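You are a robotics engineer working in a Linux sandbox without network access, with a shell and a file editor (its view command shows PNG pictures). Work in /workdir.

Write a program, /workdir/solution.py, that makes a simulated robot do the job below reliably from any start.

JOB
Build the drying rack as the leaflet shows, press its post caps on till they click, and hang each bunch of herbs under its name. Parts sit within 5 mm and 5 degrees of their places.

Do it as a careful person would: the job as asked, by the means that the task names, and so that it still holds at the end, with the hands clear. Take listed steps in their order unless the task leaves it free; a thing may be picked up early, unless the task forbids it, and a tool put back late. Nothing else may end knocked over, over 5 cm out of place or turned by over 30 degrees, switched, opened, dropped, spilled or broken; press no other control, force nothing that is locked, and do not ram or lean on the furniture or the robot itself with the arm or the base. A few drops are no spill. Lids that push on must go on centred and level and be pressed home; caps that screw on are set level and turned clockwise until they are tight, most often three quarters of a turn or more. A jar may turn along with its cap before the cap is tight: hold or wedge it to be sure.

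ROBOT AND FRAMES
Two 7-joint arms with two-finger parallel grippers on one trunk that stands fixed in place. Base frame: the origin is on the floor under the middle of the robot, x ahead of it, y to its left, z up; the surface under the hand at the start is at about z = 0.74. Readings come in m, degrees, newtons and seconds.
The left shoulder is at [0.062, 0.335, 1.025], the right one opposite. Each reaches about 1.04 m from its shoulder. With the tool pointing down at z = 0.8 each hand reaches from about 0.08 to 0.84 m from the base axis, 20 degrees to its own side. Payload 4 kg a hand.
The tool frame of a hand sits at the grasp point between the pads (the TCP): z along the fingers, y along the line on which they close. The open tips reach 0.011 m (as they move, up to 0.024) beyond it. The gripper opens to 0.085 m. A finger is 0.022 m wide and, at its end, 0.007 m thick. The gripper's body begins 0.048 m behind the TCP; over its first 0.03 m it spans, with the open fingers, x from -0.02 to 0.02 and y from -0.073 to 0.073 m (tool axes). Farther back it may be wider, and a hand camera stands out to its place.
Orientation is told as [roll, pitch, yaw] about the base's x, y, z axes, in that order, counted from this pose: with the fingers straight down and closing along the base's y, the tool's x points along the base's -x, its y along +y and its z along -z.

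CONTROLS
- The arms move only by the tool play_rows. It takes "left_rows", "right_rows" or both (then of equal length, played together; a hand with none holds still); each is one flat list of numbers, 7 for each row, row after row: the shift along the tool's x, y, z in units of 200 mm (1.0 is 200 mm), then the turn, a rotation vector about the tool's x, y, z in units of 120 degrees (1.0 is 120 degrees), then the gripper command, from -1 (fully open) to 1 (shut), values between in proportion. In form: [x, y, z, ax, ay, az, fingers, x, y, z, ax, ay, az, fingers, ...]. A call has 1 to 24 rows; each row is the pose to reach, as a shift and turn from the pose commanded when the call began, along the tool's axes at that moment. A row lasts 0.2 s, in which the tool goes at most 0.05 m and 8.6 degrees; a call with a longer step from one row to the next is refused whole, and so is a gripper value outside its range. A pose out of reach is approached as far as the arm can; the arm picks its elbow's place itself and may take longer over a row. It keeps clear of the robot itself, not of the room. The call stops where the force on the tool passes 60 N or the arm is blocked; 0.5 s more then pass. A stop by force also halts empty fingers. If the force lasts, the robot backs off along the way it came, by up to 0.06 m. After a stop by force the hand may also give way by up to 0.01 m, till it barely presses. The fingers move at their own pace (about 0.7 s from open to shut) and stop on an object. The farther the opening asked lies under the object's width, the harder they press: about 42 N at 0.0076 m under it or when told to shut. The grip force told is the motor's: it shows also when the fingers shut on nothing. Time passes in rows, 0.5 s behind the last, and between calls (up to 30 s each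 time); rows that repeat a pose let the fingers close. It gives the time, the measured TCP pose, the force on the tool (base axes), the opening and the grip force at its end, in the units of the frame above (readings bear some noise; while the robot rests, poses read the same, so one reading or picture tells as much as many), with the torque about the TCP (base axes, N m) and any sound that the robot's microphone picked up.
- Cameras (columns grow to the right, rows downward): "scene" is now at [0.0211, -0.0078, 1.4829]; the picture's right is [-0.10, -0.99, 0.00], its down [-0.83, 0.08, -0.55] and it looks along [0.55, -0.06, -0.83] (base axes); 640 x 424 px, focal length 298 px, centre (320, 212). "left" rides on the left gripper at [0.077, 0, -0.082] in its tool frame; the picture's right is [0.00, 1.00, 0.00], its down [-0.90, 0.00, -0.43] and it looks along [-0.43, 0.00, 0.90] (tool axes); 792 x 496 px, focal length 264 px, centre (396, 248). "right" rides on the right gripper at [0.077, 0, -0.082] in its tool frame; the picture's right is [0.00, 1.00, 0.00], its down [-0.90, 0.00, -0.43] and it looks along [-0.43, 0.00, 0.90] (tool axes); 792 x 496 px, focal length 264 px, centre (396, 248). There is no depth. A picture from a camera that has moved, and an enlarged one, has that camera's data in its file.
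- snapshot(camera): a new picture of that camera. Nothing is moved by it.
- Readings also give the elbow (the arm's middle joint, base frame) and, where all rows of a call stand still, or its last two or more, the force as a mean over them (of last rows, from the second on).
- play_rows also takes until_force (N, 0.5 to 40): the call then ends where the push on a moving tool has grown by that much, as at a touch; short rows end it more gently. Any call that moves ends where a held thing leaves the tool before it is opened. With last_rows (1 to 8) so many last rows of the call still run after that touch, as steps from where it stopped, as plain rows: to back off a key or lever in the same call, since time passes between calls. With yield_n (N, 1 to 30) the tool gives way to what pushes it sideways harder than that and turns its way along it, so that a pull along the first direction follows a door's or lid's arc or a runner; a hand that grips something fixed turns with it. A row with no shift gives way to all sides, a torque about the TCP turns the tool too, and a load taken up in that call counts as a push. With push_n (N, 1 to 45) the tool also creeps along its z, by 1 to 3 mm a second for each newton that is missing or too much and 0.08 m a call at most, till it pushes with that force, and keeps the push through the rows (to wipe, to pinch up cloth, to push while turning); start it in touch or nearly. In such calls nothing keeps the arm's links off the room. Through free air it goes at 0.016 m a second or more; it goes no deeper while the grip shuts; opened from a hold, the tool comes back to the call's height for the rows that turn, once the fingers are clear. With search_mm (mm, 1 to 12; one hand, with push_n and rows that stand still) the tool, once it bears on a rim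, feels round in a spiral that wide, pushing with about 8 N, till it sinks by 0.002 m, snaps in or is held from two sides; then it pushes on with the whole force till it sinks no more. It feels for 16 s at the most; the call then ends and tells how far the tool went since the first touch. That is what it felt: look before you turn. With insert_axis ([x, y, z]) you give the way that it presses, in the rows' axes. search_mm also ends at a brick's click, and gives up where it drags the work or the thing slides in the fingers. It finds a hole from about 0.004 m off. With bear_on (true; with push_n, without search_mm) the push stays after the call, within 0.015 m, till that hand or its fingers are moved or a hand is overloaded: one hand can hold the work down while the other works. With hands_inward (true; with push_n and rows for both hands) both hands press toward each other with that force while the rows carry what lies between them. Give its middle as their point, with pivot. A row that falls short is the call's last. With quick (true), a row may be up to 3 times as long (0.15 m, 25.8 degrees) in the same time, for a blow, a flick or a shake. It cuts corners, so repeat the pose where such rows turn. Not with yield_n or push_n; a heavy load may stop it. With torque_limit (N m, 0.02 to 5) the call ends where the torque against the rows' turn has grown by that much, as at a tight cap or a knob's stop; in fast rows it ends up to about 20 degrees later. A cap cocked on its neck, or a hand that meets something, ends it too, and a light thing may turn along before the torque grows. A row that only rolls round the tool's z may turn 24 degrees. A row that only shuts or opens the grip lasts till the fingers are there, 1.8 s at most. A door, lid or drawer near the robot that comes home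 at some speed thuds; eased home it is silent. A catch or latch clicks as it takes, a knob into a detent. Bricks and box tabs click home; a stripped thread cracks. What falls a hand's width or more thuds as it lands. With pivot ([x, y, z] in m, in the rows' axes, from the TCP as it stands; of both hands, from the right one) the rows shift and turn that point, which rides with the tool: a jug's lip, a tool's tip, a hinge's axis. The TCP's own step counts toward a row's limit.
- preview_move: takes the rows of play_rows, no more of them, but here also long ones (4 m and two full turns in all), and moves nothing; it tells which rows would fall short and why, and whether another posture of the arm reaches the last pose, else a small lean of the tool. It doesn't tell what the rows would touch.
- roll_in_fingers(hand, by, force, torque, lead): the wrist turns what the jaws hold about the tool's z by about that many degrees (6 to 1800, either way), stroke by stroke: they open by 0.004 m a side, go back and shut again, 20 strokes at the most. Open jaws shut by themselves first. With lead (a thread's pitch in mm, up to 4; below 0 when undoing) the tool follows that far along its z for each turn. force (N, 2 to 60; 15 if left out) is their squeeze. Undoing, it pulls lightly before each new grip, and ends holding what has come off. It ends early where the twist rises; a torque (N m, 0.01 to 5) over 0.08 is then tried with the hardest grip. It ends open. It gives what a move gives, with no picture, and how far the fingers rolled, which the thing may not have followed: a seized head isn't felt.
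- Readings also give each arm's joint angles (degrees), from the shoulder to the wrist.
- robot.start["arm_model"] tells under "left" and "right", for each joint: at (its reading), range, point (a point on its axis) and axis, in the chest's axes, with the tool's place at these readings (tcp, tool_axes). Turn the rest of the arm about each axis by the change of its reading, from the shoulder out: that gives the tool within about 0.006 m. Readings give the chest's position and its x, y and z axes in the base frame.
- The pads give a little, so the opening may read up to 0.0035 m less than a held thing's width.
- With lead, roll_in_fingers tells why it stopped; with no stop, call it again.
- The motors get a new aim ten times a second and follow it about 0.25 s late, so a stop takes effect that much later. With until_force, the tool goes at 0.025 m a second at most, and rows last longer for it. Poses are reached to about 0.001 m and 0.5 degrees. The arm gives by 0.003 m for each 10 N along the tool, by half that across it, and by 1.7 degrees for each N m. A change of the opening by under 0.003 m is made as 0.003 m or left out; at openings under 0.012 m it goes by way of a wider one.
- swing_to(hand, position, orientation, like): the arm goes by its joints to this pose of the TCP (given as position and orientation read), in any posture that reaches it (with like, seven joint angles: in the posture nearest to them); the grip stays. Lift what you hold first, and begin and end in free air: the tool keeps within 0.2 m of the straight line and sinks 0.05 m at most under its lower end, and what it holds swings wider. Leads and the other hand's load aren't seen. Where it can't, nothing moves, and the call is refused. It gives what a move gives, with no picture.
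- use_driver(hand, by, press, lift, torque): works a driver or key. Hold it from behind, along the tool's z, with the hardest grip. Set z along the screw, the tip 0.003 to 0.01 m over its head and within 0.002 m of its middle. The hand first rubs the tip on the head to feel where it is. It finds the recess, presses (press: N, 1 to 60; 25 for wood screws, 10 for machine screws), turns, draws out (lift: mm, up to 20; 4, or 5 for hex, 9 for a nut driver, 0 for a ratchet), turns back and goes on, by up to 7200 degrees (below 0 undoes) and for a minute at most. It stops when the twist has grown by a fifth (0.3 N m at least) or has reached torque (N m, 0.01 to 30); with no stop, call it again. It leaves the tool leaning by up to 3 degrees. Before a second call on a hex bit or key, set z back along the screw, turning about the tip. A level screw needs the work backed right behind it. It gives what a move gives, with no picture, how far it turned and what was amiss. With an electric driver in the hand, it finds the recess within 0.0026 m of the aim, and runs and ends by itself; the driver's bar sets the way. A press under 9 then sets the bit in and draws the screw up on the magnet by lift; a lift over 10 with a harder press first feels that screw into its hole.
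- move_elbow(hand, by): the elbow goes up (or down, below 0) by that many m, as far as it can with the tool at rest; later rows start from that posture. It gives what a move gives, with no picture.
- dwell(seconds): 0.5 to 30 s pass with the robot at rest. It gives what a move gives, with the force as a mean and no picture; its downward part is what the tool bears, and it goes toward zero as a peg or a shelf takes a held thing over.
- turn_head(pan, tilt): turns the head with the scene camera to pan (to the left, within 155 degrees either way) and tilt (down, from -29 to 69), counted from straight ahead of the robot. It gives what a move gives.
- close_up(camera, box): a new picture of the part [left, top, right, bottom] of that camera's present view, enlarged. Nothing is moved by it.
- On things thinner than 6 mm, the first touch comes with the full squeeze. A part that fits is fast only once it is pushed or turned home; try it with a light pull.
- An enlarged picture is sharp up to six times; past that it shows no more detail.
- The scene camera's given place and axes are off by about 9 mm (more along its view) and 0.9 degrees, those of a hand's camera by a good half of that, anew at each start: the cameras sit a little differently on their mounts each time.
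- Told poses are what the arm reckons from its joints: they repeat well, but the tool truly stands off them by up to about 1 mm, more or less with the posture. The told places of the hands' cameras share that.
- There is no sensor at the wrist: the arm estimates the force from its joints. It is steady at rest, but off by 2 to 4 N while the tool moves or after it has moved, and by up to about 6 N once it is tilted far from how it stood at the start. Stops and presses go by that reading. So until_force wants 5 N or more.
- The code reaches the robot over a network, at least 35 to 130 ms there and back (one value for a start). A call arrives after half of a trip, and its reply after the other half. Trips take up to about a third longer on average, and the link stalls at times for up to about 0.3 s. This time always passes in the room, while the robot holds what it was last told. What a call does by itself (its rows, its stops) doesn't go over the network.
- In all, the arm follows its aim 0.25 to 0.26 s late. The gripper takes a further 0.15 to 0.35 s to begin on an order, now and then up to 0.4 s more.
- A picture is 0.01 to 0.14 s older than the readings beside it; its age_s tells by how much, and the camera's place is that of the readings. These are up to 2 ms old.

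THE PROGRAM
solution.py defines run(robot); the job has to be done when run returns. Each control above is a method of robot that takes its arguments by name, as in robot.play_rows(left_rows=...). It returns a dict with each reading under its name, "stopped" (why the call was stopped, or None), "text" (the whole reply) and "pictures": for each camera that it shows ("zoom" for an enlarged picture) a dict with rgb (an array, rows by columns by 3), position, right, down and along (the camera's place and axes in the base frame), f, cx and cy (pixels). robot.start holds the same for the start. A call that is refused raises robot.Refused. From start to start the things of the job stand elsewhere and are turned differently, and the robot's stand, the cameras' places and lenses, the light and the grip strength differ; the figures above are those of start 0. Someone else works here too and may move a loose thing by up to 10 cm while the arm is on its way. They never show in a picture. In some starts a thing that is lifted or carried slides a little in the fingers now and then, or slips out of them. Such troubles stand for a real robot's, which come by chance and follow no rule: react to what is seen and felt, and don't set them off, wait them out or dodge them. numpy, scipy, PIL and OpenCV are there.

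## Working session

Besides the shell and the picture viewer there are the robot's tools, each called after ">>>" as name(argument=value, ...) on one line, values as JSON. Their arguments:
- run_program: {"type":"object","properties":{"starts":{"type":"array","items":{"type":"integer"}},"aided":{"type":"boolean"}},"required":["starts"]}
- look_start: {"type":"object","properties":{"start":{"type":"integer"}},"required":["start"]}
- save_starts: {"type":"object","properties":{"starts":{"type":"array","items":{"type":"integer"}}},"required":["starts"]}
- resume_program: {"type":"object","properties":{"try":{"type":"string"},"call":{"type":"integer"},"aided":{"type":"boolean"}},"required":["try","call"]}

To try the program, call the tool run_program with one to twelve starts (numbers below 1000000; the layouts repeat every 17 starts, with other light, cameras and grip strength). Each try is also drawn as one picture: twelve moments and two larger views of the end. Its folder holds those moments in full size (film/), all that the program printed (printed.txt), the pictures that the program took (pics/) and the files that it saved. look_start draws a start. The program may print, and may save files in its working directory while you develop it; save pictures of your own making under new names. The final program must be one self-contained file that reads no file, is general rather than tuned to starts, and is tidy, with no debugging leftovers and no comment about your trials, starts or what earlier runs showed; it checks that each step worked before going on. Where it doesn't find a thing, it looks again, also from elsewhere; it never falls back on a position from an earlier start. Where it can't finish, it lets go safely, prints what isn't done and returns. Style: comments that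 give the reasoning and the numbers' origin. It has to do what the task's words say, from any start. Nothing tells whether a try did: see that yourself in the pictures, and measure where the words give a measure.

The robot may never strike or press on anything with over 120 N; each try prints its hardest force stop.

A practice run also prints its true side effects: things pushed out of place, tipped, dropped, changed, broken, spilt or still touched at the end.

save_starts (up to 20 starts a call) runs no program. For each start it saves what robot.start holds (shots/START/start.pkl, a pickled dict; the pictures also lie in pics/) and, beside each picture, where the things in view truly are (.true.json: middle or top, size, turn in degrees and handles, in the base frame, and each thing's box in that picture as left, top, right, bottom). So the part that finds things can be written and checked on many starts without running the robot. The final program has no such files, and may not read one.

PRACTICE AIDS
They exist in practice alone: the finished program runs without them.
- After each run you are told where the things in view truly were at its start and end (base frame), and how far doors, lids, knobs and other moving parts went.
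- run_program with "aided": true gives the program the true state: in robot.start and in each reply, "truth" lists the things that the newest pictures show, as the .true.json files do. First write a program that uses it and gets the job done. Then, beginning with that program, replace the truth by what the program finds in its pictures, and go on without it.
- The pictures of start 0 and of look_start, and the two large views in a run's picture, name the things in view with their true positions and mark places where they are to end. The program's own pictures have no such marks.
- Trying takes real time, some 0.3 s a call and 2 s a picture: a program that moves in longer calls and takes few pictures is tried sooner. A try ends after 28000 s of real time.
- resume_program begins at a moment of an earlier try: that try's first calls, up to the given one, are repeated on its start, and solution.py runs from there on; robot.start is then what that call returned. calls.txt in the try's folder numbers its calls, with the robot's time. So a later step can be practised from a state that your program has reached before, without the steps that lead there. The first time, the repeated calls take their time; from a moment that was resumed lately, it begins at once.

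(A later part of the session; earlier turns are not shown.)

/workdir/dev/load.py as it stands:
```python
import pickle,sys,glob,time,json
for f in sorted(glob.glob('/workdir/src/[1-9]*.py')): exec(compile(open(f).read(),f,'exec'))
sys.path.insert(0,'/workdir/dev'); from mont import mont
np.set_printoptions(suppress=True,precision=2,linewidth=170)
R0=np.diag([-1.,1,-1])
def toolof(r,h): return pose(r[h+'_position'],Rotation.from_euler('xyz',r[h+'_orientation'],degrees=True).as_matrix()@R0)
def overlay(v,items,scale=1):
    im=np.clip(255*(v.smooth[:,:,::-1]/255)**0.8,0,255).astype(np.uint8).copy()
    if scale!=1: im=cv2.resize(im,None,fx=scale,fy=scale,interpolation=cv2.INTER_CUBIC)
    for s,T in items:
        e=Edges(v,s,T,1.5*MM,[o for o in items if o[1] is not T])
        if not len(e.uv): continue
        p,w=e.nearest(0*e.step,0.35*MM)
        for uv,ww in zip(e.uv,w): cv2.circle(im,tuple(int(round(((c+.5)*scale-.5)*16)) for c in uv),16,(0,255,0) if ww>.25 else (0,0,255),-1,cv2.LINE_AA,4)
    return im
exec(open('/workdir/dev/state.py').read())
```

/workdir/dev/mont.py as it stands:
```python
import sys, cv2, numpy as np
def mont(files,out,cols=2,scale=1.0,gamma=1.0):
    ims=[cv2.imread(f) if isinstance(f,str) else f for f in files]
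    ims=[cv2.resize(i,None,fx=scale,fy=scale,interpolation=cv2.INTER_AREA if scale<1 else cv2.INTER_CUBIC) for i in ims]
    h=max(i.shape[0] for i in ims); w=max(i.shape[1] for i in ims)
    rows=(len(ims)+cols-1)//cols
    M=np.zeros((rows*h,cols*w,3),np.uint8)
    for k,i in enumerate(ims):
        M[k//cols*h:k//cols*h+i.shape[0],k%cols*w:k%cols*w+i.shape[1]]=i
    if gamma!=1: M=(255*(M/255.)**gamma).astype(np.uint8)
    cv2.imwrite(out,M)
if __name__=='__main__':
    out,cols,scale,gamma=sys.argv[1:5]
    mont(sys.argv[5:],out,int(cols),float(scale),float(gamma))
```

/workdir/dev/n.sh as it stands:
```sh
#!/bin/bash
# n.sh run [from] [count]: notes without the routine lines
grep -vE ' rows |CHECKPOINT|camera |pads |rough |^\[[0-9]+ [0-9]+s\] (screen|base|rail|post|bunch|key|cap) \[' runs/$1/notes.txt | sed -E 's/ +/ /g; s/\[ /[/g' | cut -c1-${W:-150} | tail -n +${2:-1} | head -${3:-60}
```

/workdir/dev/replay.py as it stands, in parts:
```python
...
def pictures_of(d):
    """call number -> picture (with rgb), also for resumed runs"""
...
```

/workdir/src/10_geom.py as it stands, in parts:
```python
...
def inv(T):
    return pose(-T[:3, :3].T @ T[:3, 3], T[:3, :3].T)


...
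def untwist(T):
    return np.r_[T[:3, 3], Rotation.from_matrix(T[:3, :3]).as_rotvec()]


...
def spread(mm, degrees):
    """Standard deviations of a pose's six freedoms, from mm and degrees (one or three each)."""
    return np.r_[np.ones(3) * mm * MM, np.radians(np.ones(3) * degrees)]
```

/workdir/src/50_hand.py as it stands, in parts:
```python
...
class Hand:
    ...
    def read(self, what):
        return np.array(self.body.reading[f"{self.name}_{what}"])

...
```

```bash
cd /workdir; python3 dev/mont.py /tmp/m.png 1 0.85 1 runs/016_start0/fit_0069.jpg runs/016_start0/fit_0112.jpg runs/016_start7/fit_0063.jpg; for s in 1 9; do echo == $s; W=140 dev/n.sh 016_start$s 1 200 | grep -v 'confirm.* 0\.[89]' | head -70; done
```

```text
== 1
[2 1s] swing right 2 [0.4 35.8 44.5 69.5 -24.4 83.8 -139.1] to [98.43 11.39 115.71 105.27 -10.41 79.89 -160.42] 1.31
[18 52s] lettering 1.13
[18 52s] fill the left post left 3.17 [0.34 -0.03 0.75]
[18 52s] swing left 2 [37.4 38.3 -20.6 102.9 65.6 35.2 83.2] to [61.84 47.15 -0.48 78.58 13.47 73.54 -151.4 ] 0.83
[29 78s] took post 20.1 31.3 [-0.1 -0.2 -0.3]
[32 85s] swing right 2 [77.8 -39.3 67.4 100.2 36.1 95.7 -56.9] to [60.31 38.43 -7.52 105.56 80.36 47.88 49.99] 0.29
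[35 93s] watch 68 [-0.14 0.94 -0.3 ]
[37 93s] measure 2 0.91 0.43 [0.24 0.05 1.04 -0.01 0.04 -0.04] [-2.07 1.44 -0.53 -0.43 0.05 -0.3 ] [1.64 0.11 0.51]
[43 100s] measure 2 0.92 0.49 [-0.13 -0.02 -0.24 0.22 -0. 0.08] [-0.13 -0.59 -0.11 0.08 -0.01 0.04] [1.72 0.12 0.64]
[43 100s] aim 12.0 [-2.85 -0.72 1.09]
[48 105s] measure 2 0.91 0.57 [-0.12 0.01 -0.12 -0.01 0.01 -0.01] [-0. -0.25 0.65 -0.02 -0. 0.07] [1.78 0.19 0.86]
[48 105s] aim 4.0 [-1.73 -0.78 2.4 ]
[54 111s] measure 2 0.94 0.57 [-0.03 0.01 -0.2 -0.03 0.03 -0.02] [-0.07 -0.2 0.16 -0.02 -0.01 0.08] [1.82 0.3 1.06]
[54 111s] aim 4.0 [-1.83 -0.68 1.52]
[58 118s] pushed 20.0 19.37 [-2.5 1.9 4. ]
[60 118s] measure 2 0.96 0.57 [0. -0.04 0.05 0.03 -0.02 -0.04] [0.21 0.28 -0.13 0.08 0.03 -0.02] [1.78 0.4 1.21]
[60 118s] reach 22.0 17.99 [-0.09 -0.31 -17.99]
[61 124s] pushed -2.0 1.19 [-2.2 2.3 4.8]
[63 124s] measure 2 0.93 0.55 [-0.14 -0.19 0.01 -0.08 0.04 0.01] [-0.08 0.2 -0.15 -0.02 -0.06 0.1 ] [1.74 0.28 1.25]
[63 124s] reach 0.0 -0.2 [0.03 -0.29 0.2 ]
[67 129s] holds the left post 0.95 0.6 [-0.11 -0.05 -0.24 0.02 0.12 0.03]
[67 129s] fill the right post right 3.28 [0.28 -0.06 0.75]
[75 147s] took post 20.1 30.0 [2.1 -0.9 -0.3]
[82 168s] watch 68 [0.1 0.95 -0.29]
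[84 168s] measure 2 0.75 0.58 [0.39 -0.05 0.58 0.54 -0.23 0.13] [1.51 0.63 0.25 -0.15 0.05 0.43] [-0.49 -0.16 0.13]
[90 174s] measure 2 0.87 0.54 [0.05 -0. 0.34 0.18 0.03 0.01] [0.47 -2.6 -0.74 0.05 0.02 -0.06] [-0.54 -0.18 0.15]
[90 174s] aim 12.0 [-2.52 -0.11 -0.15]
[96 180s] measure 2 0.92 0.58 [0.03 0.05 -0.42 -0.21 -0.1 -0.06] [-0.62 0.56 0.47 -0.01 -0.05 0.48] [-0.58 -0.19 0.16]
[96 180s] aim 4.0 [0.62 1.34 -0.45]
[102 186s] measure 2 0.86 0.53 [-0.03 0.02 -0. -0.02 0.07 -0.03] [0.02 0.21 -0.04 0.01 0.01 0.06] [-0.56 -0.11 0.15]
[102 186s] aim 4.0 [-0.52 0.03 -0.83]
[107 194s] pushed 20.0 19.74 [5.5 -2.3 0. ]
[109 194s] measure 2 0.85 0.52 [0.29 -0.02 0.13 -0.09 -0.04 -0. ] [0.42 -0.2 0.21 -0.07 0.05 -0.73] [-0.69 -0.47 0.09]
[109 194s] reach 22.0 19.44 [-0.13 0.02 -19.44]
[110 199s] pushed -2.0 -0.78 [6.2 -1.1 2.8]
[112 199s] measure 2 0.91 0.61 [0.19 0.02 -0.04 -0.11 -0.01 -0.07] [-0.22 -0.32 0.23 0.06 -0.01 -0.22] [-0.6 -0.49 0.17]
[112 199s] reach 0.0 -1.06 [-0.07 0.07 1.06]
[116 204s] holds the right post 0.91 0.62 [0.08 0.13 -0.82 0.25 -0.15 0.74]
[116 204s] fill the lower left key right 1.45 [0.53 -0.5 0.75]
[122 222s] confirm key 0.0 [-0.63 0.36 -0.36 -0.06 -0.01 -0.58]
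[122 222s] TROUBLE the key is not where it lay
[125 228s] fill the lower left key right 1.26 [0.65 -0.47 0.75]
[131 241s] took key 20.1 31.0 [0.1 1.9 0.7]
[135 252s] watch 25 [0.95 0.14 -0.29]
[137 252s] measure 2 0.8 0.77 [0.61 -0.14 -0.16 -0.7 -0.26 0.66] [0.86 1.03 -1.49 -0.01 0.02 0.33] [-0.15 -0.09 0.86]
[140 257s] measure 2 0.72 0.85 [-0.04 0.25 -0.03 0.31 0.12 0.28] [-0.26 -0.29 0.39 -0.08 -0. -0.22] [-0.29 -0.18 1. ]
[140 257s] aim 12.0 [-0.38 0.4 0.45]
[143 264s] pushed 33.0 33.72 [-2.3 0.8 -0.7]
[145 264s] measure 2 0.81 0.9 [-0.56 -0.3 0.67 -0.64 -0.54 -0.2 ] [0.1 -0.16 0.19 0.11 0. 0.03] [-0.34 -0.15 1.09]
[145 264s] reach 35.0 32.22 [31.83 -5.04 -0.07]
[146 271s] pushed -2.0 -0.39 [-1.6 1.3 -1.5]
[148 271s] measure 2 0.79 0.54 [-0.3 -0.04 0.22 0.14 0.48 0.84] [-0.41 1.09 -1.33 -0.2 -0.28 0.2 ] [-0.41 -0.21 0.96]
[148 271s] reach 0.0 -0.06 [0.07 0.92 -0.87]
[152 277s] holds the lower left key 0.89 0.89 [0.41 -1.2 -0.72 2.29 0.75 0.12]
[152 277s] fill the lower right key right 1.79 [0.53 -0.5 0.75]
[156 287s] confirm key 0.0 [0.82 -0.01 -0.56 -0.06 0. -0.28]
[156 287s] TROUBLE the key is not where it lay
[159 293s] fill the lower right key right 1.84 [0.53 -0.5 0.75]
[162 298s] confirm key 0.0 [0.62 -0.11 -0.42 -0.06 0.01 -0.08]
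[162 298s] TROUBLE the key is not where it lay
[165 304s] fill the lower right key right 1.84 [0.53 -0.5 0.75]
[168 310s] confirm key 0.0 [0.89 -0.23 -0.5 -0.06 0.01 -0.21]
[168 310s] TROUBLE the key is not where it lay
[171 315s] fill the lower right key right 1.84 [0.53 -0.51 0.75]
[174 321s] confirm key 0.0 [0.47 -0.41 -0.57 -0.06 0.01 -0.09]
[174 321s] TROUBLE the key is not where it lay
[177 326s] fill the lower right key right 1.83 [0.53 -0.5 0.75]
[180 332s] confirm key 0.0 [0.71 -0.2 -0.48 -0.06 0.03 -0.15]
[180 332s] TROUBLE the key is not where it lay
== 9
[6 14s] swing left 2 [-4.5 32.6 -41.3 80.4 21.6 75. 142. ] to [-61.31 19.79 -85.69 97.3 19.96 81.67 152.88] 0.48
[18 55s] lettering 0.95
[18 55s] path 17 [0.65 0.01] -83.01 []
[25 72s] took base 43.9 42.9 [0.8 2.8 -1.3]
[26 72s] confirm base 0.0 [0.69 0.57 -0.11 -0.01 0.01 -0.09]
[28 75s] TROUBLE the base is not where it lay
[34 88s] lettering 0.95
[34 88s] path 17 [0.65 0.01] -83.03 []
[43 107s] took base 43.9 42.0 [1.2 2.2 0. ]
[44 107s] confirm base 0.0 [0.77 1.11 0.21 0.01 0.02 -0.18]
[46 110s] TROUBLE the base is not where it lay
[52 124s] lettering 0.91
[52 124s] path 17 [0.65 0.01] -83.24 ['rail']
[63 146s] took rail 24.1 42.8 [-0.5 0.6 -0.2]
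[65 148s] path 17 [0.65 0.01] -83.24 []
[72 166s] took base 43.9 42.7 [-1.7 0.4 -0.5]
[82 190s] rack 0 0.83 [-1.36 1.17 0.05 0.34 -0.08 0.69]
[82 190s] fill the left post right 2.43 [0.39 0.01 0.75]
[82 190s] swing right 2 [30.8 31.8 -24.5 96.5 52.9 45.6 94.7] to [32.3 30.88 10.72 123.1 -72.02 34.02 128.3 ] 0.11
[94 212s] took post 20.2 42.6 [1. -0.3 0.4]
[98 221s] watch 70 None
[99 221s] measure 1 0.88 0.71 [-1.4 -0.43 -0.21 -0.18 1.23 0.39] [0.03 -0.35 -0.72 -0.19 -0.01 -0.06] [0. 0. 0.]
[104 227s] measure 1 0.9 0.72 [-0.11 0.02 0.07 0.05 0.17 0.04] [0.92 -0.08 0.23 0.02 0.02 0.03] [0. 0. 0.]
[104 227s] aim 12.0 [-0.73 -1.01 0.43]
[108 230s] measure 1 0.9 0.7 [-0.1 0.04 0.13 0.07 0.12 0.01] [-0.11 -0.08 -0.05 -0. 0. 0.06] [0. 0. 0.]
[108 230s] aim 4.0 [-0.49 0.09 0.39]
[114 239s] pushed 20.0 28.35 [-0.8 -0.2 -0.6]
[115 239s] measure 1 0.9 0.72 [5.7 0.04 0.63 -0.1 -0.75 0.21] [0.1 0.06 -0.08 0.01 -0.01 0.04] [0. 0. 0.]
[115 239s] reach 22.0 22.6 [-0.38 1.23 -22.6 ]
[116 241s] pushed -2.0 22.89 [-1.5 0.3 -0.7]
[117 241s] measure 1 0.9 0.69 [-0.03 0.01 0.05 0.01 0.07 -0.01] [-0.1 0.16 0.24 -0.01 -0. -0.06] [0. 0. 0.]
[117 241s] reach 0.0 22.29 [-0.38 1.48 -22.29]
[119 243s] measure 1 0.84 0.77 [-0.03 0.05 0.29 0.1 0.08 0.01] [-0.79 -0.07 0.06 0.01 -0.01 -0.09] [0. 0. 0.]
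[124 248s] measure 1 0.89 0.72 [-0.7 -0.06 -0.29 -0.02 -0.37 0.03] [-0.19 0.11 -0.41 -0.01 -0. 0.02] [0. 0. 0.]
[124 248s] aim 12.0 [0.08 -1.12 -1.22]
[129 252s] measure 1 0.9 0.66 [-5.44 0.08 -0.28 0.09 2.06 -0.07] [0.87 0.02 -0.03 0.04 0.02 0.09] [0. 0. 0.]
[129 252s] aim 4.0 [-1.7 2.05 -4.2 ]
[134 257s] measure 1 0.9 0.76 [-0.07 -0.01 0.07 0.05 0.07 0.02] [0.09 -0.17 0.2 -0.03 -0.01 -0.02] [0. 0. 0.]
[134 257s] aim 4.0 [-1.15 -0.32 0.25]
[140 265s] pushed 20.0 29.03 [-1.3 -1.9 -0.7]
[141 265s] measure 1 0.9 0.77 [-0.02 0.09 0.04 0.03 0.01 -0.02] [0.05 -0.1 0.02 0.01 0. 0.03] [0. 0. 0.]
[141 265s] reach 22.0 28.49 [-1.01 1.75 -28.49]
[143 268s] measure 1 0.92 0.7 [0.03 -0.06 0.11 -0.08 0.08 -0. ] [-1.01 0.27 -0.15 -0.02 -0.01 -0.16] [0. 0. 0.]
[148 272s] measure 1 0.92 0.69 [-0.02 -0.02 0. -0.07 0.04 -0.03] [0.94 -0.28 0.05 0.03 0.02 0.08] [0. 0. 0.]
[148 272s] aim 12.0 [-0.16 -1.03 0.48]
[153 277s] measure 1 0.92 0.72 [-0.06 0.03 -0.09 -0.05 0.06 -0.05] [0.15 0.09 0.18 -0.01 -0.01 0.05] [0. 0. 0.]
[153 277s] aim 4.0 [0.11 0.49 0.94]
[158 281s] measure 1 0.9 0.7 [-0.05 -0.02 -0.08 -0.07 0.03 -0.02] [0. 0.17 -0.03 -0.01 0. 0.01] [0. 0. 0.]
[158 281s] aim 4.0 [-0.92 0.33 0.55]
[163 287s] pushed 20.0 31.81 [-1.4 -0.6 0.8]
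[164 287s] measure 1 0.92 0.73 [0.01 0.02 0.08 -0.04 -0. -0.03] [0.02 0.06 -0.02 0.01 -0.01 -0.01] [0. 0. 0.]
[164 287s] reach 22.0 31.28 [-0.26 -0.79 -31.28]
[166 290s] measure 1 0.88 0.77 [-0.09 -0.03 0.08 -0.04 0.06 -0. ] [-1.14 -0.06 0.16 -0.02 -0. -0.05] [0. 0. 0.]
[171 294s] measure 1 0.96 0.64 [-0.01 -0.03 0.16 -0.05 0.05 -0.01] [1.07 -0.08 -0.43 0.01 0.01 0.01] [0. 0. 0.]
[171 294s] aim 12.0 [-0.21 -1.15 0.17]
[174 297s] measure 1 0.9 0.72 [-0.06 0.03 0.04 -0.03 0.08 -0.04] [-0.08 -0.18 0.24 -0. -0. 0.03] [0. 0. 0.]
[174 297s] aim 4.0 [-0.73 -0.13 0.74]
[179 302s] measure 1 0.9 0.77 [-0.05 -0. 0.04 -0.03 0.04 -0.02] [0.41 0.27 0.14 0. 0. 0.02] [0. 0. 0.]
[179 302s] aim 4.0 [0.13 -0.15 0.39]
[184 308s] pushed 20.0 31.47 [-2. -0.7 0.2]
[185 308s] measure 1 0.88 0.75 [-0.06 0.01 0.01 -0.03 0.05 -0.01] [-0.1 -0.01 -0.15 0. -0.01 0. ] [0. 0. 0.]
[185 308s] reach 22.0 31.31 [-0.03 -0.35 -31.31]
[186 310s] TROUBLE the left post won't go home
[187 312s] watch 70 None
[188 312s] measure 1 0.87 0.65 [-0.07 0.08 0.14 0.03 0.02 -0.02] [-0.87 -0.22 -0.13 -0.02 -0. 0.01] [0. 0. 0.]
[193 317s] measure 1 0.9 0.69 [0.01 -0.17 -0.08 -0.09 0.03 0.04] [0.37 0.03 0.08 0.03 0.01 0.03] [0. 0. 0.]
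[193 317s] aim 12.0 [-0.53 -1.14 0.67]
[198 322s] measure 1 0.9 0.7 [0.02 -0.01 -0.06 -0.04 -0.02 -0.02] [0.32 0.3 0.27 -0. 0.01 -0.02] [0. 0. 0.]
[198 322s] aim 4.0 [-0.63 -0.54 0.57]
[203 326s] measure 1 0.9 0.66 [0.02 -0.01 0. -0.04 -0.02 -0.01] [0. 0.01 -0.02 -0.01 -0. -0.03] [0. 0. 0.]
```

View /tmp/m.png

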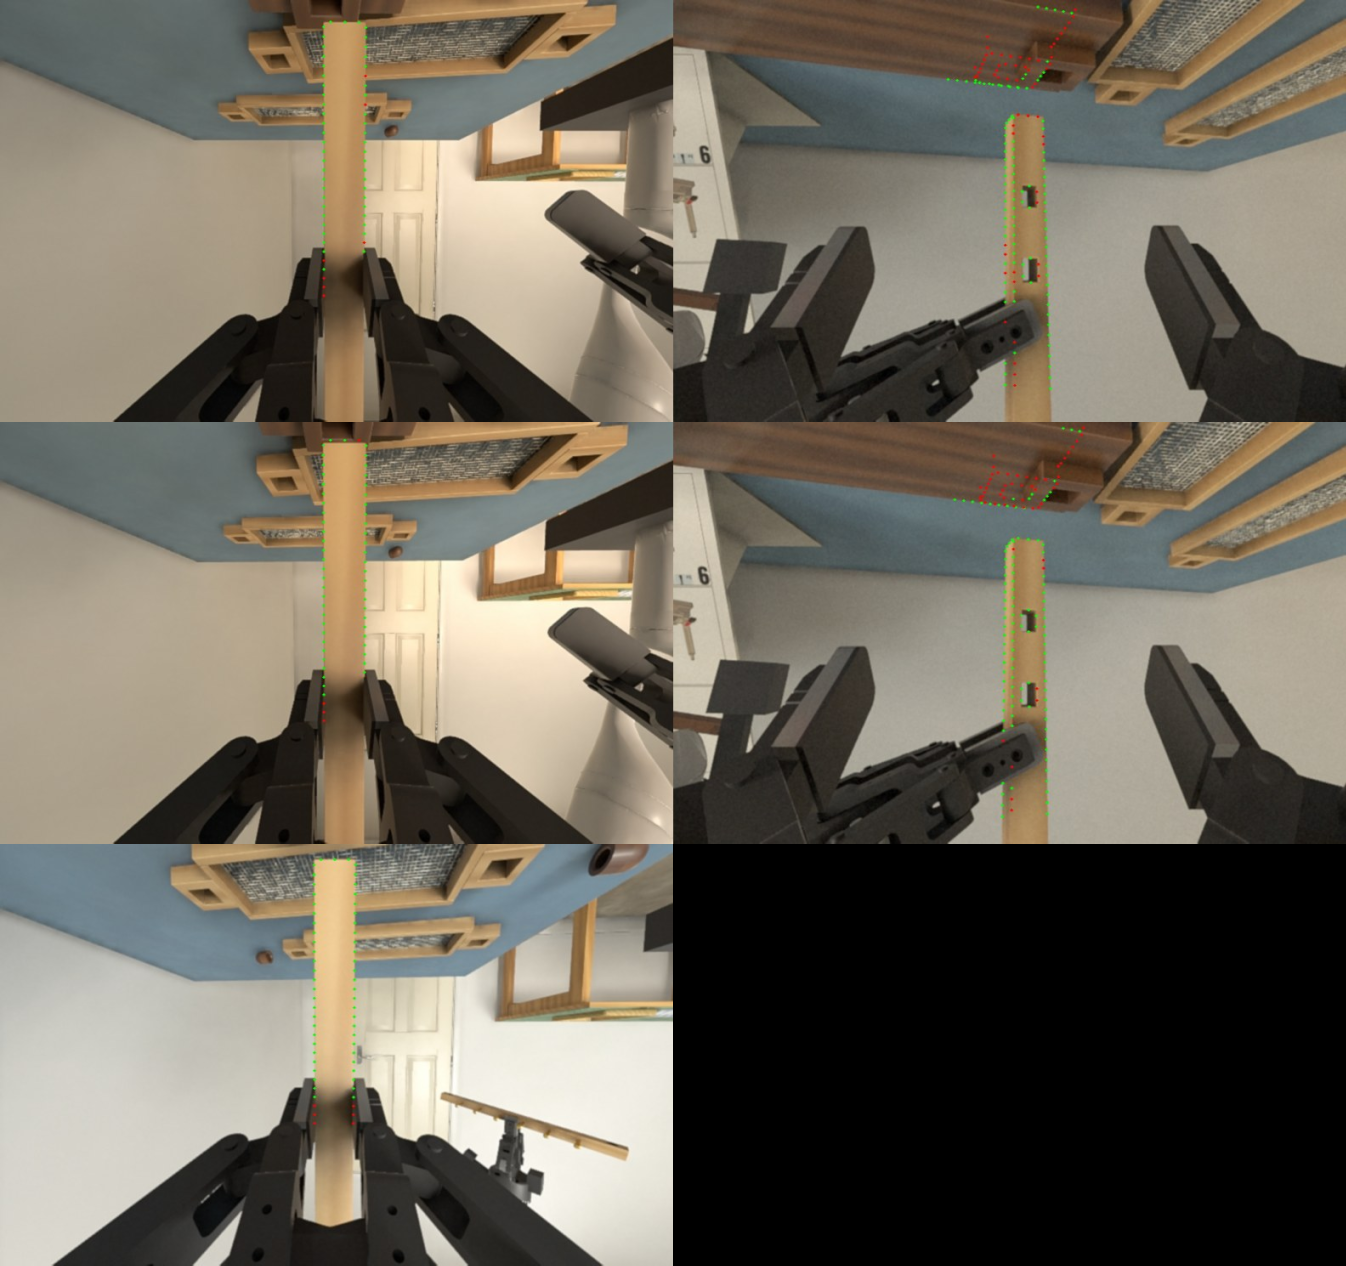

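```bash
cd /workdir; sed -n 1,149p src/35_find.py; cat > dev/t_c.py <<'E'
exec(open('/workdir/dev/replay.py').read())
ims=[]
for d,c in (('runs/016_start1',156),('runs/016_start9',26)):
    pics=pictures_of(d); ims.append(cv2.imread(pics[c]['file']))
for c in (158,164): ims.append(cv2.imread(f'runs/016_start9/fit_{c:04d}.jpg'))
mont(ims,'/tmp/m.png',2,0.9)
E
python3 dev/t_c.py
```

```text
# ---------------------------------------------------------------- finding parts on the table

TABLE = 0.74   # the height that the task gives; the survey refines it
LIKELY = 0.47  # parts in plain view score 0.6 to 0.95, and look-alikes under 0.45


def tones(view):
    """The picture as brightness, warmth (red over blue) and green, in logarithms and relative
    to the table, which cancels the light's strength and cast. The table's colour is the
    commonest one that a camera first sees at table height ahead of the robot."""
    if not hasattr(view, "tones"):
        r, g, b = np.log(view.smooth + 14).transpose(2, 0, 1)
        colour = np.dstack([(r + g + b) / 3, r - b, g - (r + b) / 2])
        if view.camera.table is None:
            points = Plan((0.4, -0.5), (0.9, 0.5), 0.01).points(TABLE)
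            sample = view.at(colour, view.project(points[view.shows(points)])[0])
            alike = cdist(sample[::10, 1:], sample[:, 1:]) < 0.06
            view.camera.table = np.median(sample[alike[alike.sum(1).argmax()]], axis=0)
        sample = colour[::3, ::3].reshape(-1, 3)
        sample = sample[sample[:, 0] > np.log(55)]  # the black fingers have no colour to speak of
        table = sample[np.abs(sample[:, 1:] - view.camera.table[1:]).max(1) < 0.06]
        view.tones = colour - (np.median(table, axis=0) if len(table) > 1000 else view.camera.table)
        # Shade moves the table's colour by up to 0.1; the palest flowers lie 0.3 from it.
        view.things = np.clip((np.hypot(view.tones[..., 1], 1.6 * view.tones[..., 2]) - 0.11) / 0.12, 0, 1)
        view.wood = np.clip((view.tones[..., 1] - 0.25) / 0.2, 0, 1)  # wood is 0.6 to 0.8 warmer
    return view.tones


def colours(views, points, shapes=(), of="tones"):
    """The tones (or the share of things other than bare table) at points, averaged over the
    views that show them; NaN where none does."""
    total, count = 0.0, np.zeros(len(points))
    for view in views:
        tones(view)
        seen = view.shows(points)
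        for shape, T in shapes:
            seen[seen] = ~hidden(shape.boxes, apply(inv(T), points[seen]), apply(inv(T), view.eye))
        weight = seen / np.sum((points - view.eye) ** 2, axis=1) ** 2  # near views are the sharper
        values = view.at(getattr(view, of), view.project(points)[0]).reshape(len(points), -1)
        total, count = total + weight[:, None] * values, count + weight
    return total / np.where(count > 0, count, np.nan)[:, None]


def average(values, otherwise):
    values = values[np.isfinite(values).all(1)]
    return values.mean(0) if len(values) >= 3 else np.full(values.shape[1], otherwise)


class Plan:
    """A grid over the table, seen from above: rows along x, columns along y."""

    def __init__(self, lo, hi, cell):
        self.lo, self.cell = np.array(lo[:2], float), cell
        self.shape = tuple(np.ceil((np.array(hi[:2]) - self.lo) / cell).astype(int) + 1)

    def point(self, index, z=0.0):
        index = np.asarray(index, float)
        return np.concatenate([self.lo + index * self.cell, np.full(index.shape[:-1] + (1,), z)], axis=-1)

    def points(self, z):
        return self.point(np.indices(self.shape).reshape(2, -1).T, z)

    def index(self, points):
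        return (np.asarray(points)[..., :2] - self.lo) / self.cell

    def footprint(self, boxes, T, margin=0.0):
        mask = np.zeros(self.shape, np.uint8)
        for lo, hi in boxes:
            corners = apply(T, list(itertools.product(*zip(lo - margin, hi + margin))))
            hull = cv2.convexHull(np.rint(16 * self.index(corners)[:, ::-1]).astype(np.int32))
            cv2.fillConvexPoly(mask, hull, 1, cv2.LINE_8, 4)
        return mask > 0

    def outline(self, kind, T, margin=0.0):
        return binary_fill_holes(self.footprint(kind.bulk, T, margin))


def hull(mask):
    outline = cv2.convexHull(np.argwhere(mask)[:, ::-1].astype(np.int32))
    return cv2.fillConvexPoly(np.zeros(mask.shape, np.uint8), outline, 1) > 0


def centred(kind, cell):
    """A grid about the origin that holds a part at any turn."""
    half = np.ceil((kind.length / 2 * 1.1 + 0.02) / cell) * cell
    return Plan((-half, -half), (half - cell / 2, half - cell / 2), cell)


def template(kind, T, cell):
    """A part's plan at T as weights: the part sums to 1, a band of table round it to -1."""
    plan = centred(kind, cell)
    inside = plan.footprint(kind.shape.boxes, T, -cell / 3)
    filled = binary_fill_holes(plan.footprint(kind.bulk if kind is not BUNCH else kind.shape.boxes, T))
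    gap = distance_transform_edt(~filled) * cell
    band = (gap > 3 * MM) & (gap < 11 * MM)
    return (inside / inside.sum() - band / band.sum()).astype(np.float32)


def candidates(kind, rest, plan, things, level, count):
    """The poses at which a part's plan best matches the map of things, which is NaN off the table."""
    off, things = binary_dilation(np.isnan(things), iterations=3), np.nan_to_num(things, nan=1.0)
    step = 3 if kind.length > 0.2 else 10
    best, yaws = np.full(plan.shape, -1.0, np.float32), np.zeros(plan.shape)
    for yaw in range(0, 360, step):
        score = cv2.filter2D(things, -1, template(kind, turn(Z, yaw) @ rest, plan.cell), borderType=cv2.BORDER_REPLICATE)
        yaws[score > best] = yaw
        best = np.maximum(best, score)
    found, best[off] = [], -1
    while len(found) < count and best.max() > 0.35:
        index = np.unravel_index(best.argmax(), best.shape)
        found.append(pose(plan.point(index, level)) @ turn(Z, yaws[index]))
        best[plan.outline(kind, found[-1] @ rest, 8 * MM)] = -1
        best[index] = -1
    return found


def lying(kind, T, mm, degrees, height=0.7):
    """The guess for a part that lies on the table. A bunch has no flat face to lie level on."""
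    height, tilt = (2.0, 3.0) if kind is BUNCH else (height, 0.15)
    return Guess(kind.shape, T, spread((mm, mm, height), (tilt, tilt, degrees)), pose(apply(T, kind.middle)))


def likeness(kind, T, views, others=()):
    """How well the pictures show this part lying at T, from 0 to 1: it must cover its place
    in its own tone, with bare table about it."""
    rng = np.random.default_rng(0)
    boxes = kind.shape.boxes
    sizes = np.cbrt(np.prod(boxes[:, 1] - boxes[:, 0], axis=1))  # so that pegs and tenons have a say
    picked = boxes[rng.choice(len(boxes), 300, p=sizes / sizes.sum())]
    inner = apply(T, picked[:, 0] + rng.uniform(0.15, 0.85, (300, 3)) * (picked[:, 1] - picked[:, 0]))
    corners = apply(T, kind.corners)
    plan = Plan(corners.min(0) - 0.012, corners.max(0) + 0.012, 2 * MM)
    gap = distance_transform_edt(~plan.outline(kind, T)) * plan.cell
    band = plan.point(np.argwhere((gap > 3 * MM) & (gap < 8 * MM)), corners[:, 2].min())
    cover = colours(views, inner, others, "things")
    if np.isfinite(cover).mean() < 0.25:
        return 0.0
    about = colours(views, band, list(others) + [(kind.shape, T)], "things" if kind is BUNCH else "wood")
    bare = 1 - average(about, 1.0)[0]
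    light, warmth, green = np.nanmedian(colours(views, inner, others), axis=0)
    # Walnut is 0.3 to 0.9 darker than the table, the pale wood about as bright.
    tone = {"dark": light < -0.1 and warmth > 0.35 and green < 0.03, "light": light > -0.3 and warmth > 0.35,
            "herb": stems(T, views) > 0.06}[kind.tone]
    return average(cover, 0.0)[0] * bare * tone


def patch(T, x, y, z):
    """Points that fill a box (ranges in mm) of a part at T."""
    return apply(T, np.array(list(itertools.product(*(np.linspace(*r, 6) for r in (x, y, z))))) * MM)
```

View /tmp/m.png

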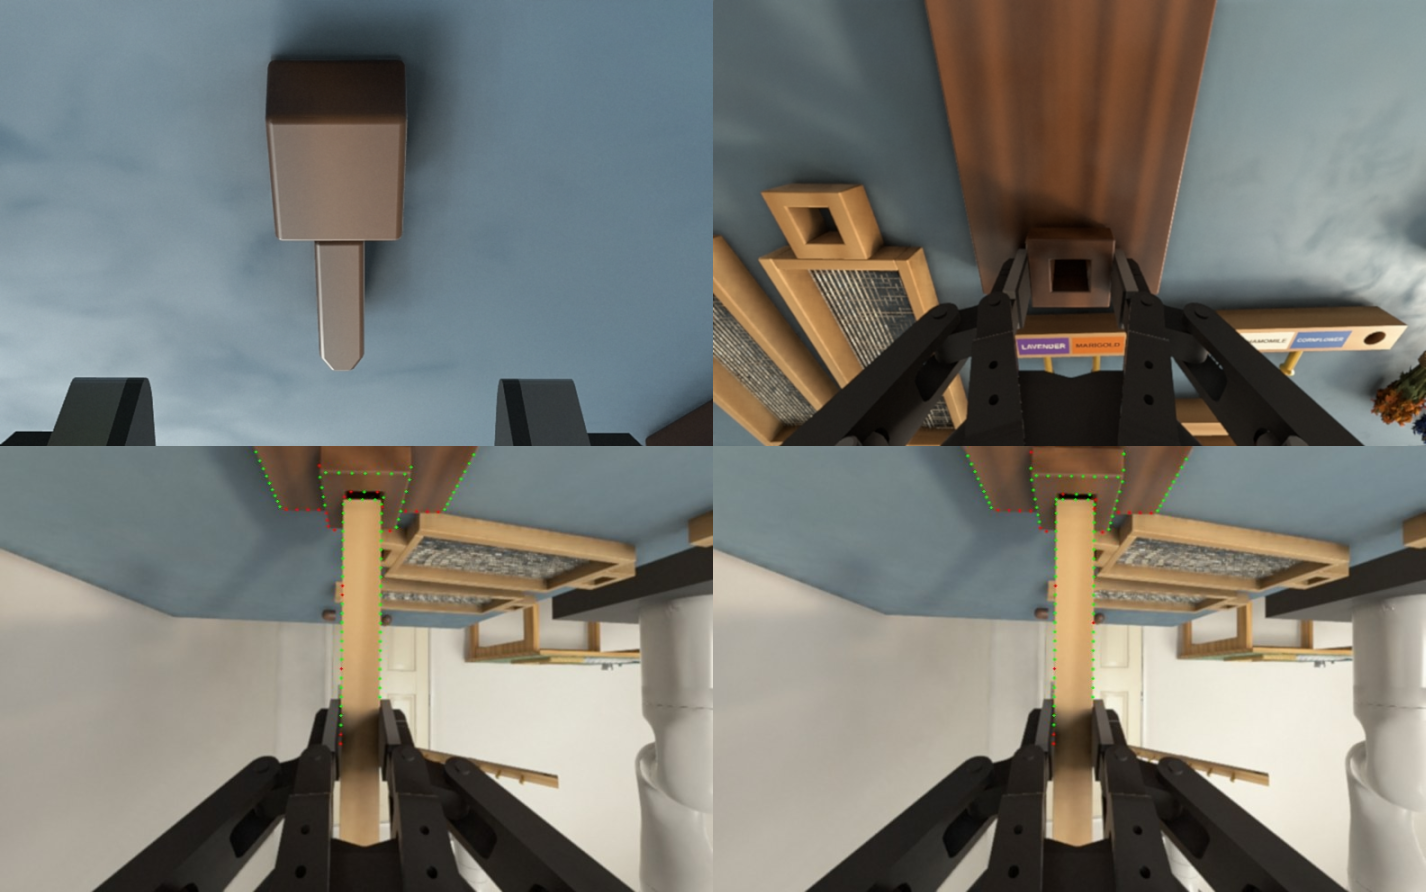

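```bash
cd /workdir; cat > dev/t_h.py <<'E'
exec(open('/workdir/dev/replay.py').read())
d,h,a,b=sys.argv[1],sys.argv[2],int(sys.argv[3]),int(sys.argv[4])
s,L=pickle.load(open(d+'/log.pkl','rb')); prev=None
for i,(n,kw,r) in enumerate(L[:b],1):
    if 'time' not in r: continue
    T=toolof(r,h)
    if i>=a and h+'_rows' in kw:
        row=np.array(kw[h+'_rows']).reshape(-1,7); x=row[-1]
        print(i,len(row),'cmd',x[:3]*200,x[3:6]*120,'got',untwist(inv(prev)@T)/spread(1,1),np.array(r[h+'_joint angles']))
    prev=T
E
python3 dev/t_h.py runs/016_start1 left 37 58;  python3 dev/t_h.py runs/016_start9 right 166 184
```

```text
38 6 cmd [23.83  0.59  9.03] [0. 0. 0.] got [23.93  0.32  9.4   0.1   0.    0.  ] [-21.9  63.2 -34.1  76.  -39.7  66.6 -57.2]
39 2 cmd [ 1.92  1.82 -1.21] [0. 0. 0.] got [ 1.29  2.28 -1.26  0.    0.    0.  ] [-21.8  63.5 -33.9  75.3 -39.6  67.  -57.4]
40 2 cmd [ 0.63 -0.46  0.05] [0. 0. 0.] got [ 1.13 -0.92  0.4  -0.1   0.1   0.  ] [-21.9  63.5 -33.9  75.6 -39.6  66.8 -57.2]
41 2 cmd [-0.61  0.35 -0.16] [0. 0. 0.] got [-0.98  1.04 -0.24  0.1  -0.1  -0.  ] [-21.8  63.5 -33.9  75.4 -39.6  67.  -57.3]
44 3 cmd [ 5.93 -2.74  3.7 ] [0. 0. 0.] got [ 5.92 -3.16  3.18  0.    0.    0.  ] [-21.9  63.8 -33.9  76.2 -39.7  66.3 -56.5]
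45 3 cmd [ 2.23  2.03 -0.08] [0. 0. 0.] got [2.45 1.92 0.37 0.   0.   0.  ] [-21.8  64.2 -33.8  75.7 -39.6  66.4 -56.5]
46 2 cmd [-0.22  0.1  -0.45] [0. 0. 0.] got [-0.14  0.08 -0.18 -0.1   0.1   0.  ] [-21.8  64.2 -33.8  75.7 -39.6  66.4 -56.5]
49 3 cmd [-2.62 -1.58  0.02] [0. 0. 0.] got [-3.1  -1.41 -0.62  0.09 -0.    0.04] [-21.9  63.8 -33.8  76.  -39.7  66.4 -56.6]
50 2 cmd [2.42 1.1  0.43] [0. 0. 0.] got [ 2.51  1.06  0.76  0.01 -0.1  -0.04] [-21.8  64.1 -33.7  75.7 -39.6  66.4 -56.5]
51 2 cmd [ 0.03  0.13 -0.52] [0. 0. 0.] got [ 0.42 -0.06 -1.02 -0.1  -0.   -0.  ] [-21.8  64.2 -33.7  75.7 -39.6  66.5 -56.5]
52 2 cmd [-0.39  0.08  0.5 ] [0. 0. 0.] got [-0.91  0.28  0.89  0.09  0.1   0.04] [-21.7  64.1 -33.7  75.7 -39.6  66.4 -56.5]
55 2 cmd [-1.77 -1.7   0.28] [0. 0. 0.] got [-1.82 -1.51 -0.07  0.    0.    0.  ] [-21.8  63.8 -33.8  76.1 -39.8  66.3 -56.5]
56 2 cmd [ 2.11  1.15 -0.  ] [0. 0. 0.] got [ 2.31  0.96 -0.07  0.01 -0.1  -0.04] [-21.8  64.1 -33.7  75.8 -39.7  66.4 -56.4]
57 2 cmd [-0.09  0.27 -0.12] [0. 0. 0.] got [-0.18  0.   -0.08 -0.1   0.1   0.  ] [-21.8  64.1 -33.7  75.8 -39.7  66.4 -56.4]
58 10 cmd [12.91  0.1   5.53] [0. 0. 0.] got [13.31  0.03  6.29  0.27 -0.1  -0.35] [-21.4  65.6 -33.3  75.4 -39.5  66.1 -55.8]
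167 3 cmd [2.63 0.75 1.45] [0. 0. 0.] got [ 2.66  1.13  1.37 -0.01  0.    0.04] [ 21.2  62.   11.   62.2 -80.   74.  -59.9]
168 2 cmd [ 0.16 -1.16  0.23] [0. 0. 0.] got [ 0.92 -1.8   0.42  0.1   0.    0.  ] [ 21.1  62.3  11.   61.6 -80.   74.1 -60.1]
169 2 cmd [-0.76  0.76 -0.19] [0. 0. 0.] got [-1.06  1.16 -0.13 -0.09 -0.   -0.04] [ 21.2  62.1  10.9  62.  -80.   74.  -60. ]
170 2 cmd [ 0.3  -0.42 -0.06] [0. 0. 0.] got [0.27 0.   0.13 0.09 0.   0.04] [ 21.2  62.1  10.9  62.  -80.   74.  -60. ]
172 3 cmd [7.49 0.41 2.51] [0. 0. 0.] got [ 7.65  0.16  2.14 -0.01  0.    0.04] [ 21.   62.7  10.7  62.2 -80.1  73.8 -59.2]
173 2 cmd [ 0.36 -0.49  0.41] [0. 0. 0.] got [ 0.4  -0.62  0.33  0.01 -0.   -0.04] [ 21.   62.9  10.7  62.  -80.1  73.8 -59.2]
175 2 cmd [-0.65  0.74 -0.36] [0. 0. 0.] got [-1.11 -0.12 -0.46  0.    0.    0.  ] [ 21.   62.8  10.7  61.9 -80.1  73.8 -59.3]
176 2 cmd [0.81 0.54 0.59] [0. 0. 0.] got [1.12 1.29 0.86 0.   0.   0.  ] [ 21.   62.7  10.7  62.2 -80.1  73.7 -59.1]
177 2 cmd [-0.32 -0.75 -0.27] [0. 0. 0.] got [-0.5  -1.21 -0.31  0.    0.    0.  ] [ 20.9  62.8  10.7  61.9 -80.1  73.8 -59.3]
178 2 cmd [0.19 0.46 0.04] [0. 0. 0.] got [0.26 0.81 0.13 0.   0.   0.  ] [ 21.   62.7  10.6  62.2 -80.1  73.7 -59.1]
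180 2 cmd [-0.28 -0.11 -0.32] [0. 0. 0.] got [ 0.04  0.01 -0.09  0.    0.    0.  ] [ 21.   62.7  10.6  62.2 -80.1  73.7 -59.1]
181 2 cmd [-0.05 -0.63 -0.39] [0. 0. 0.] got [-0.65 -1.   -0.47  0.    0.    0.  ] [ 20.9  62.8  10.7  61.9 -80.1  73.8 -59.3]
182 2 cmd [0.6  0.37 0.08] [0. 0. 0.] got [ 0.53  0.13 -0.84  0.    0.    0.  ] [ 20.8  62.8  10.7  62.  -80.   73.8 -59.2]
183 2 cmd [0.07 0.24 0.93] [0. 0. 0.] got [0.65 0.95 1.81 0.   0.   0.  ] [ 21.   62.8  10.6  62.2 -80.1  73.7 -59. ]
184 9 cmd [11.94 -0.6   5.36] [0. 0. 0.] got [ 1.77 -0.32  0.27 -0.2  -0.3   0.01] [ 20.7  63.2  10.3  61.9 -80.1  73.8 -58.9]
```

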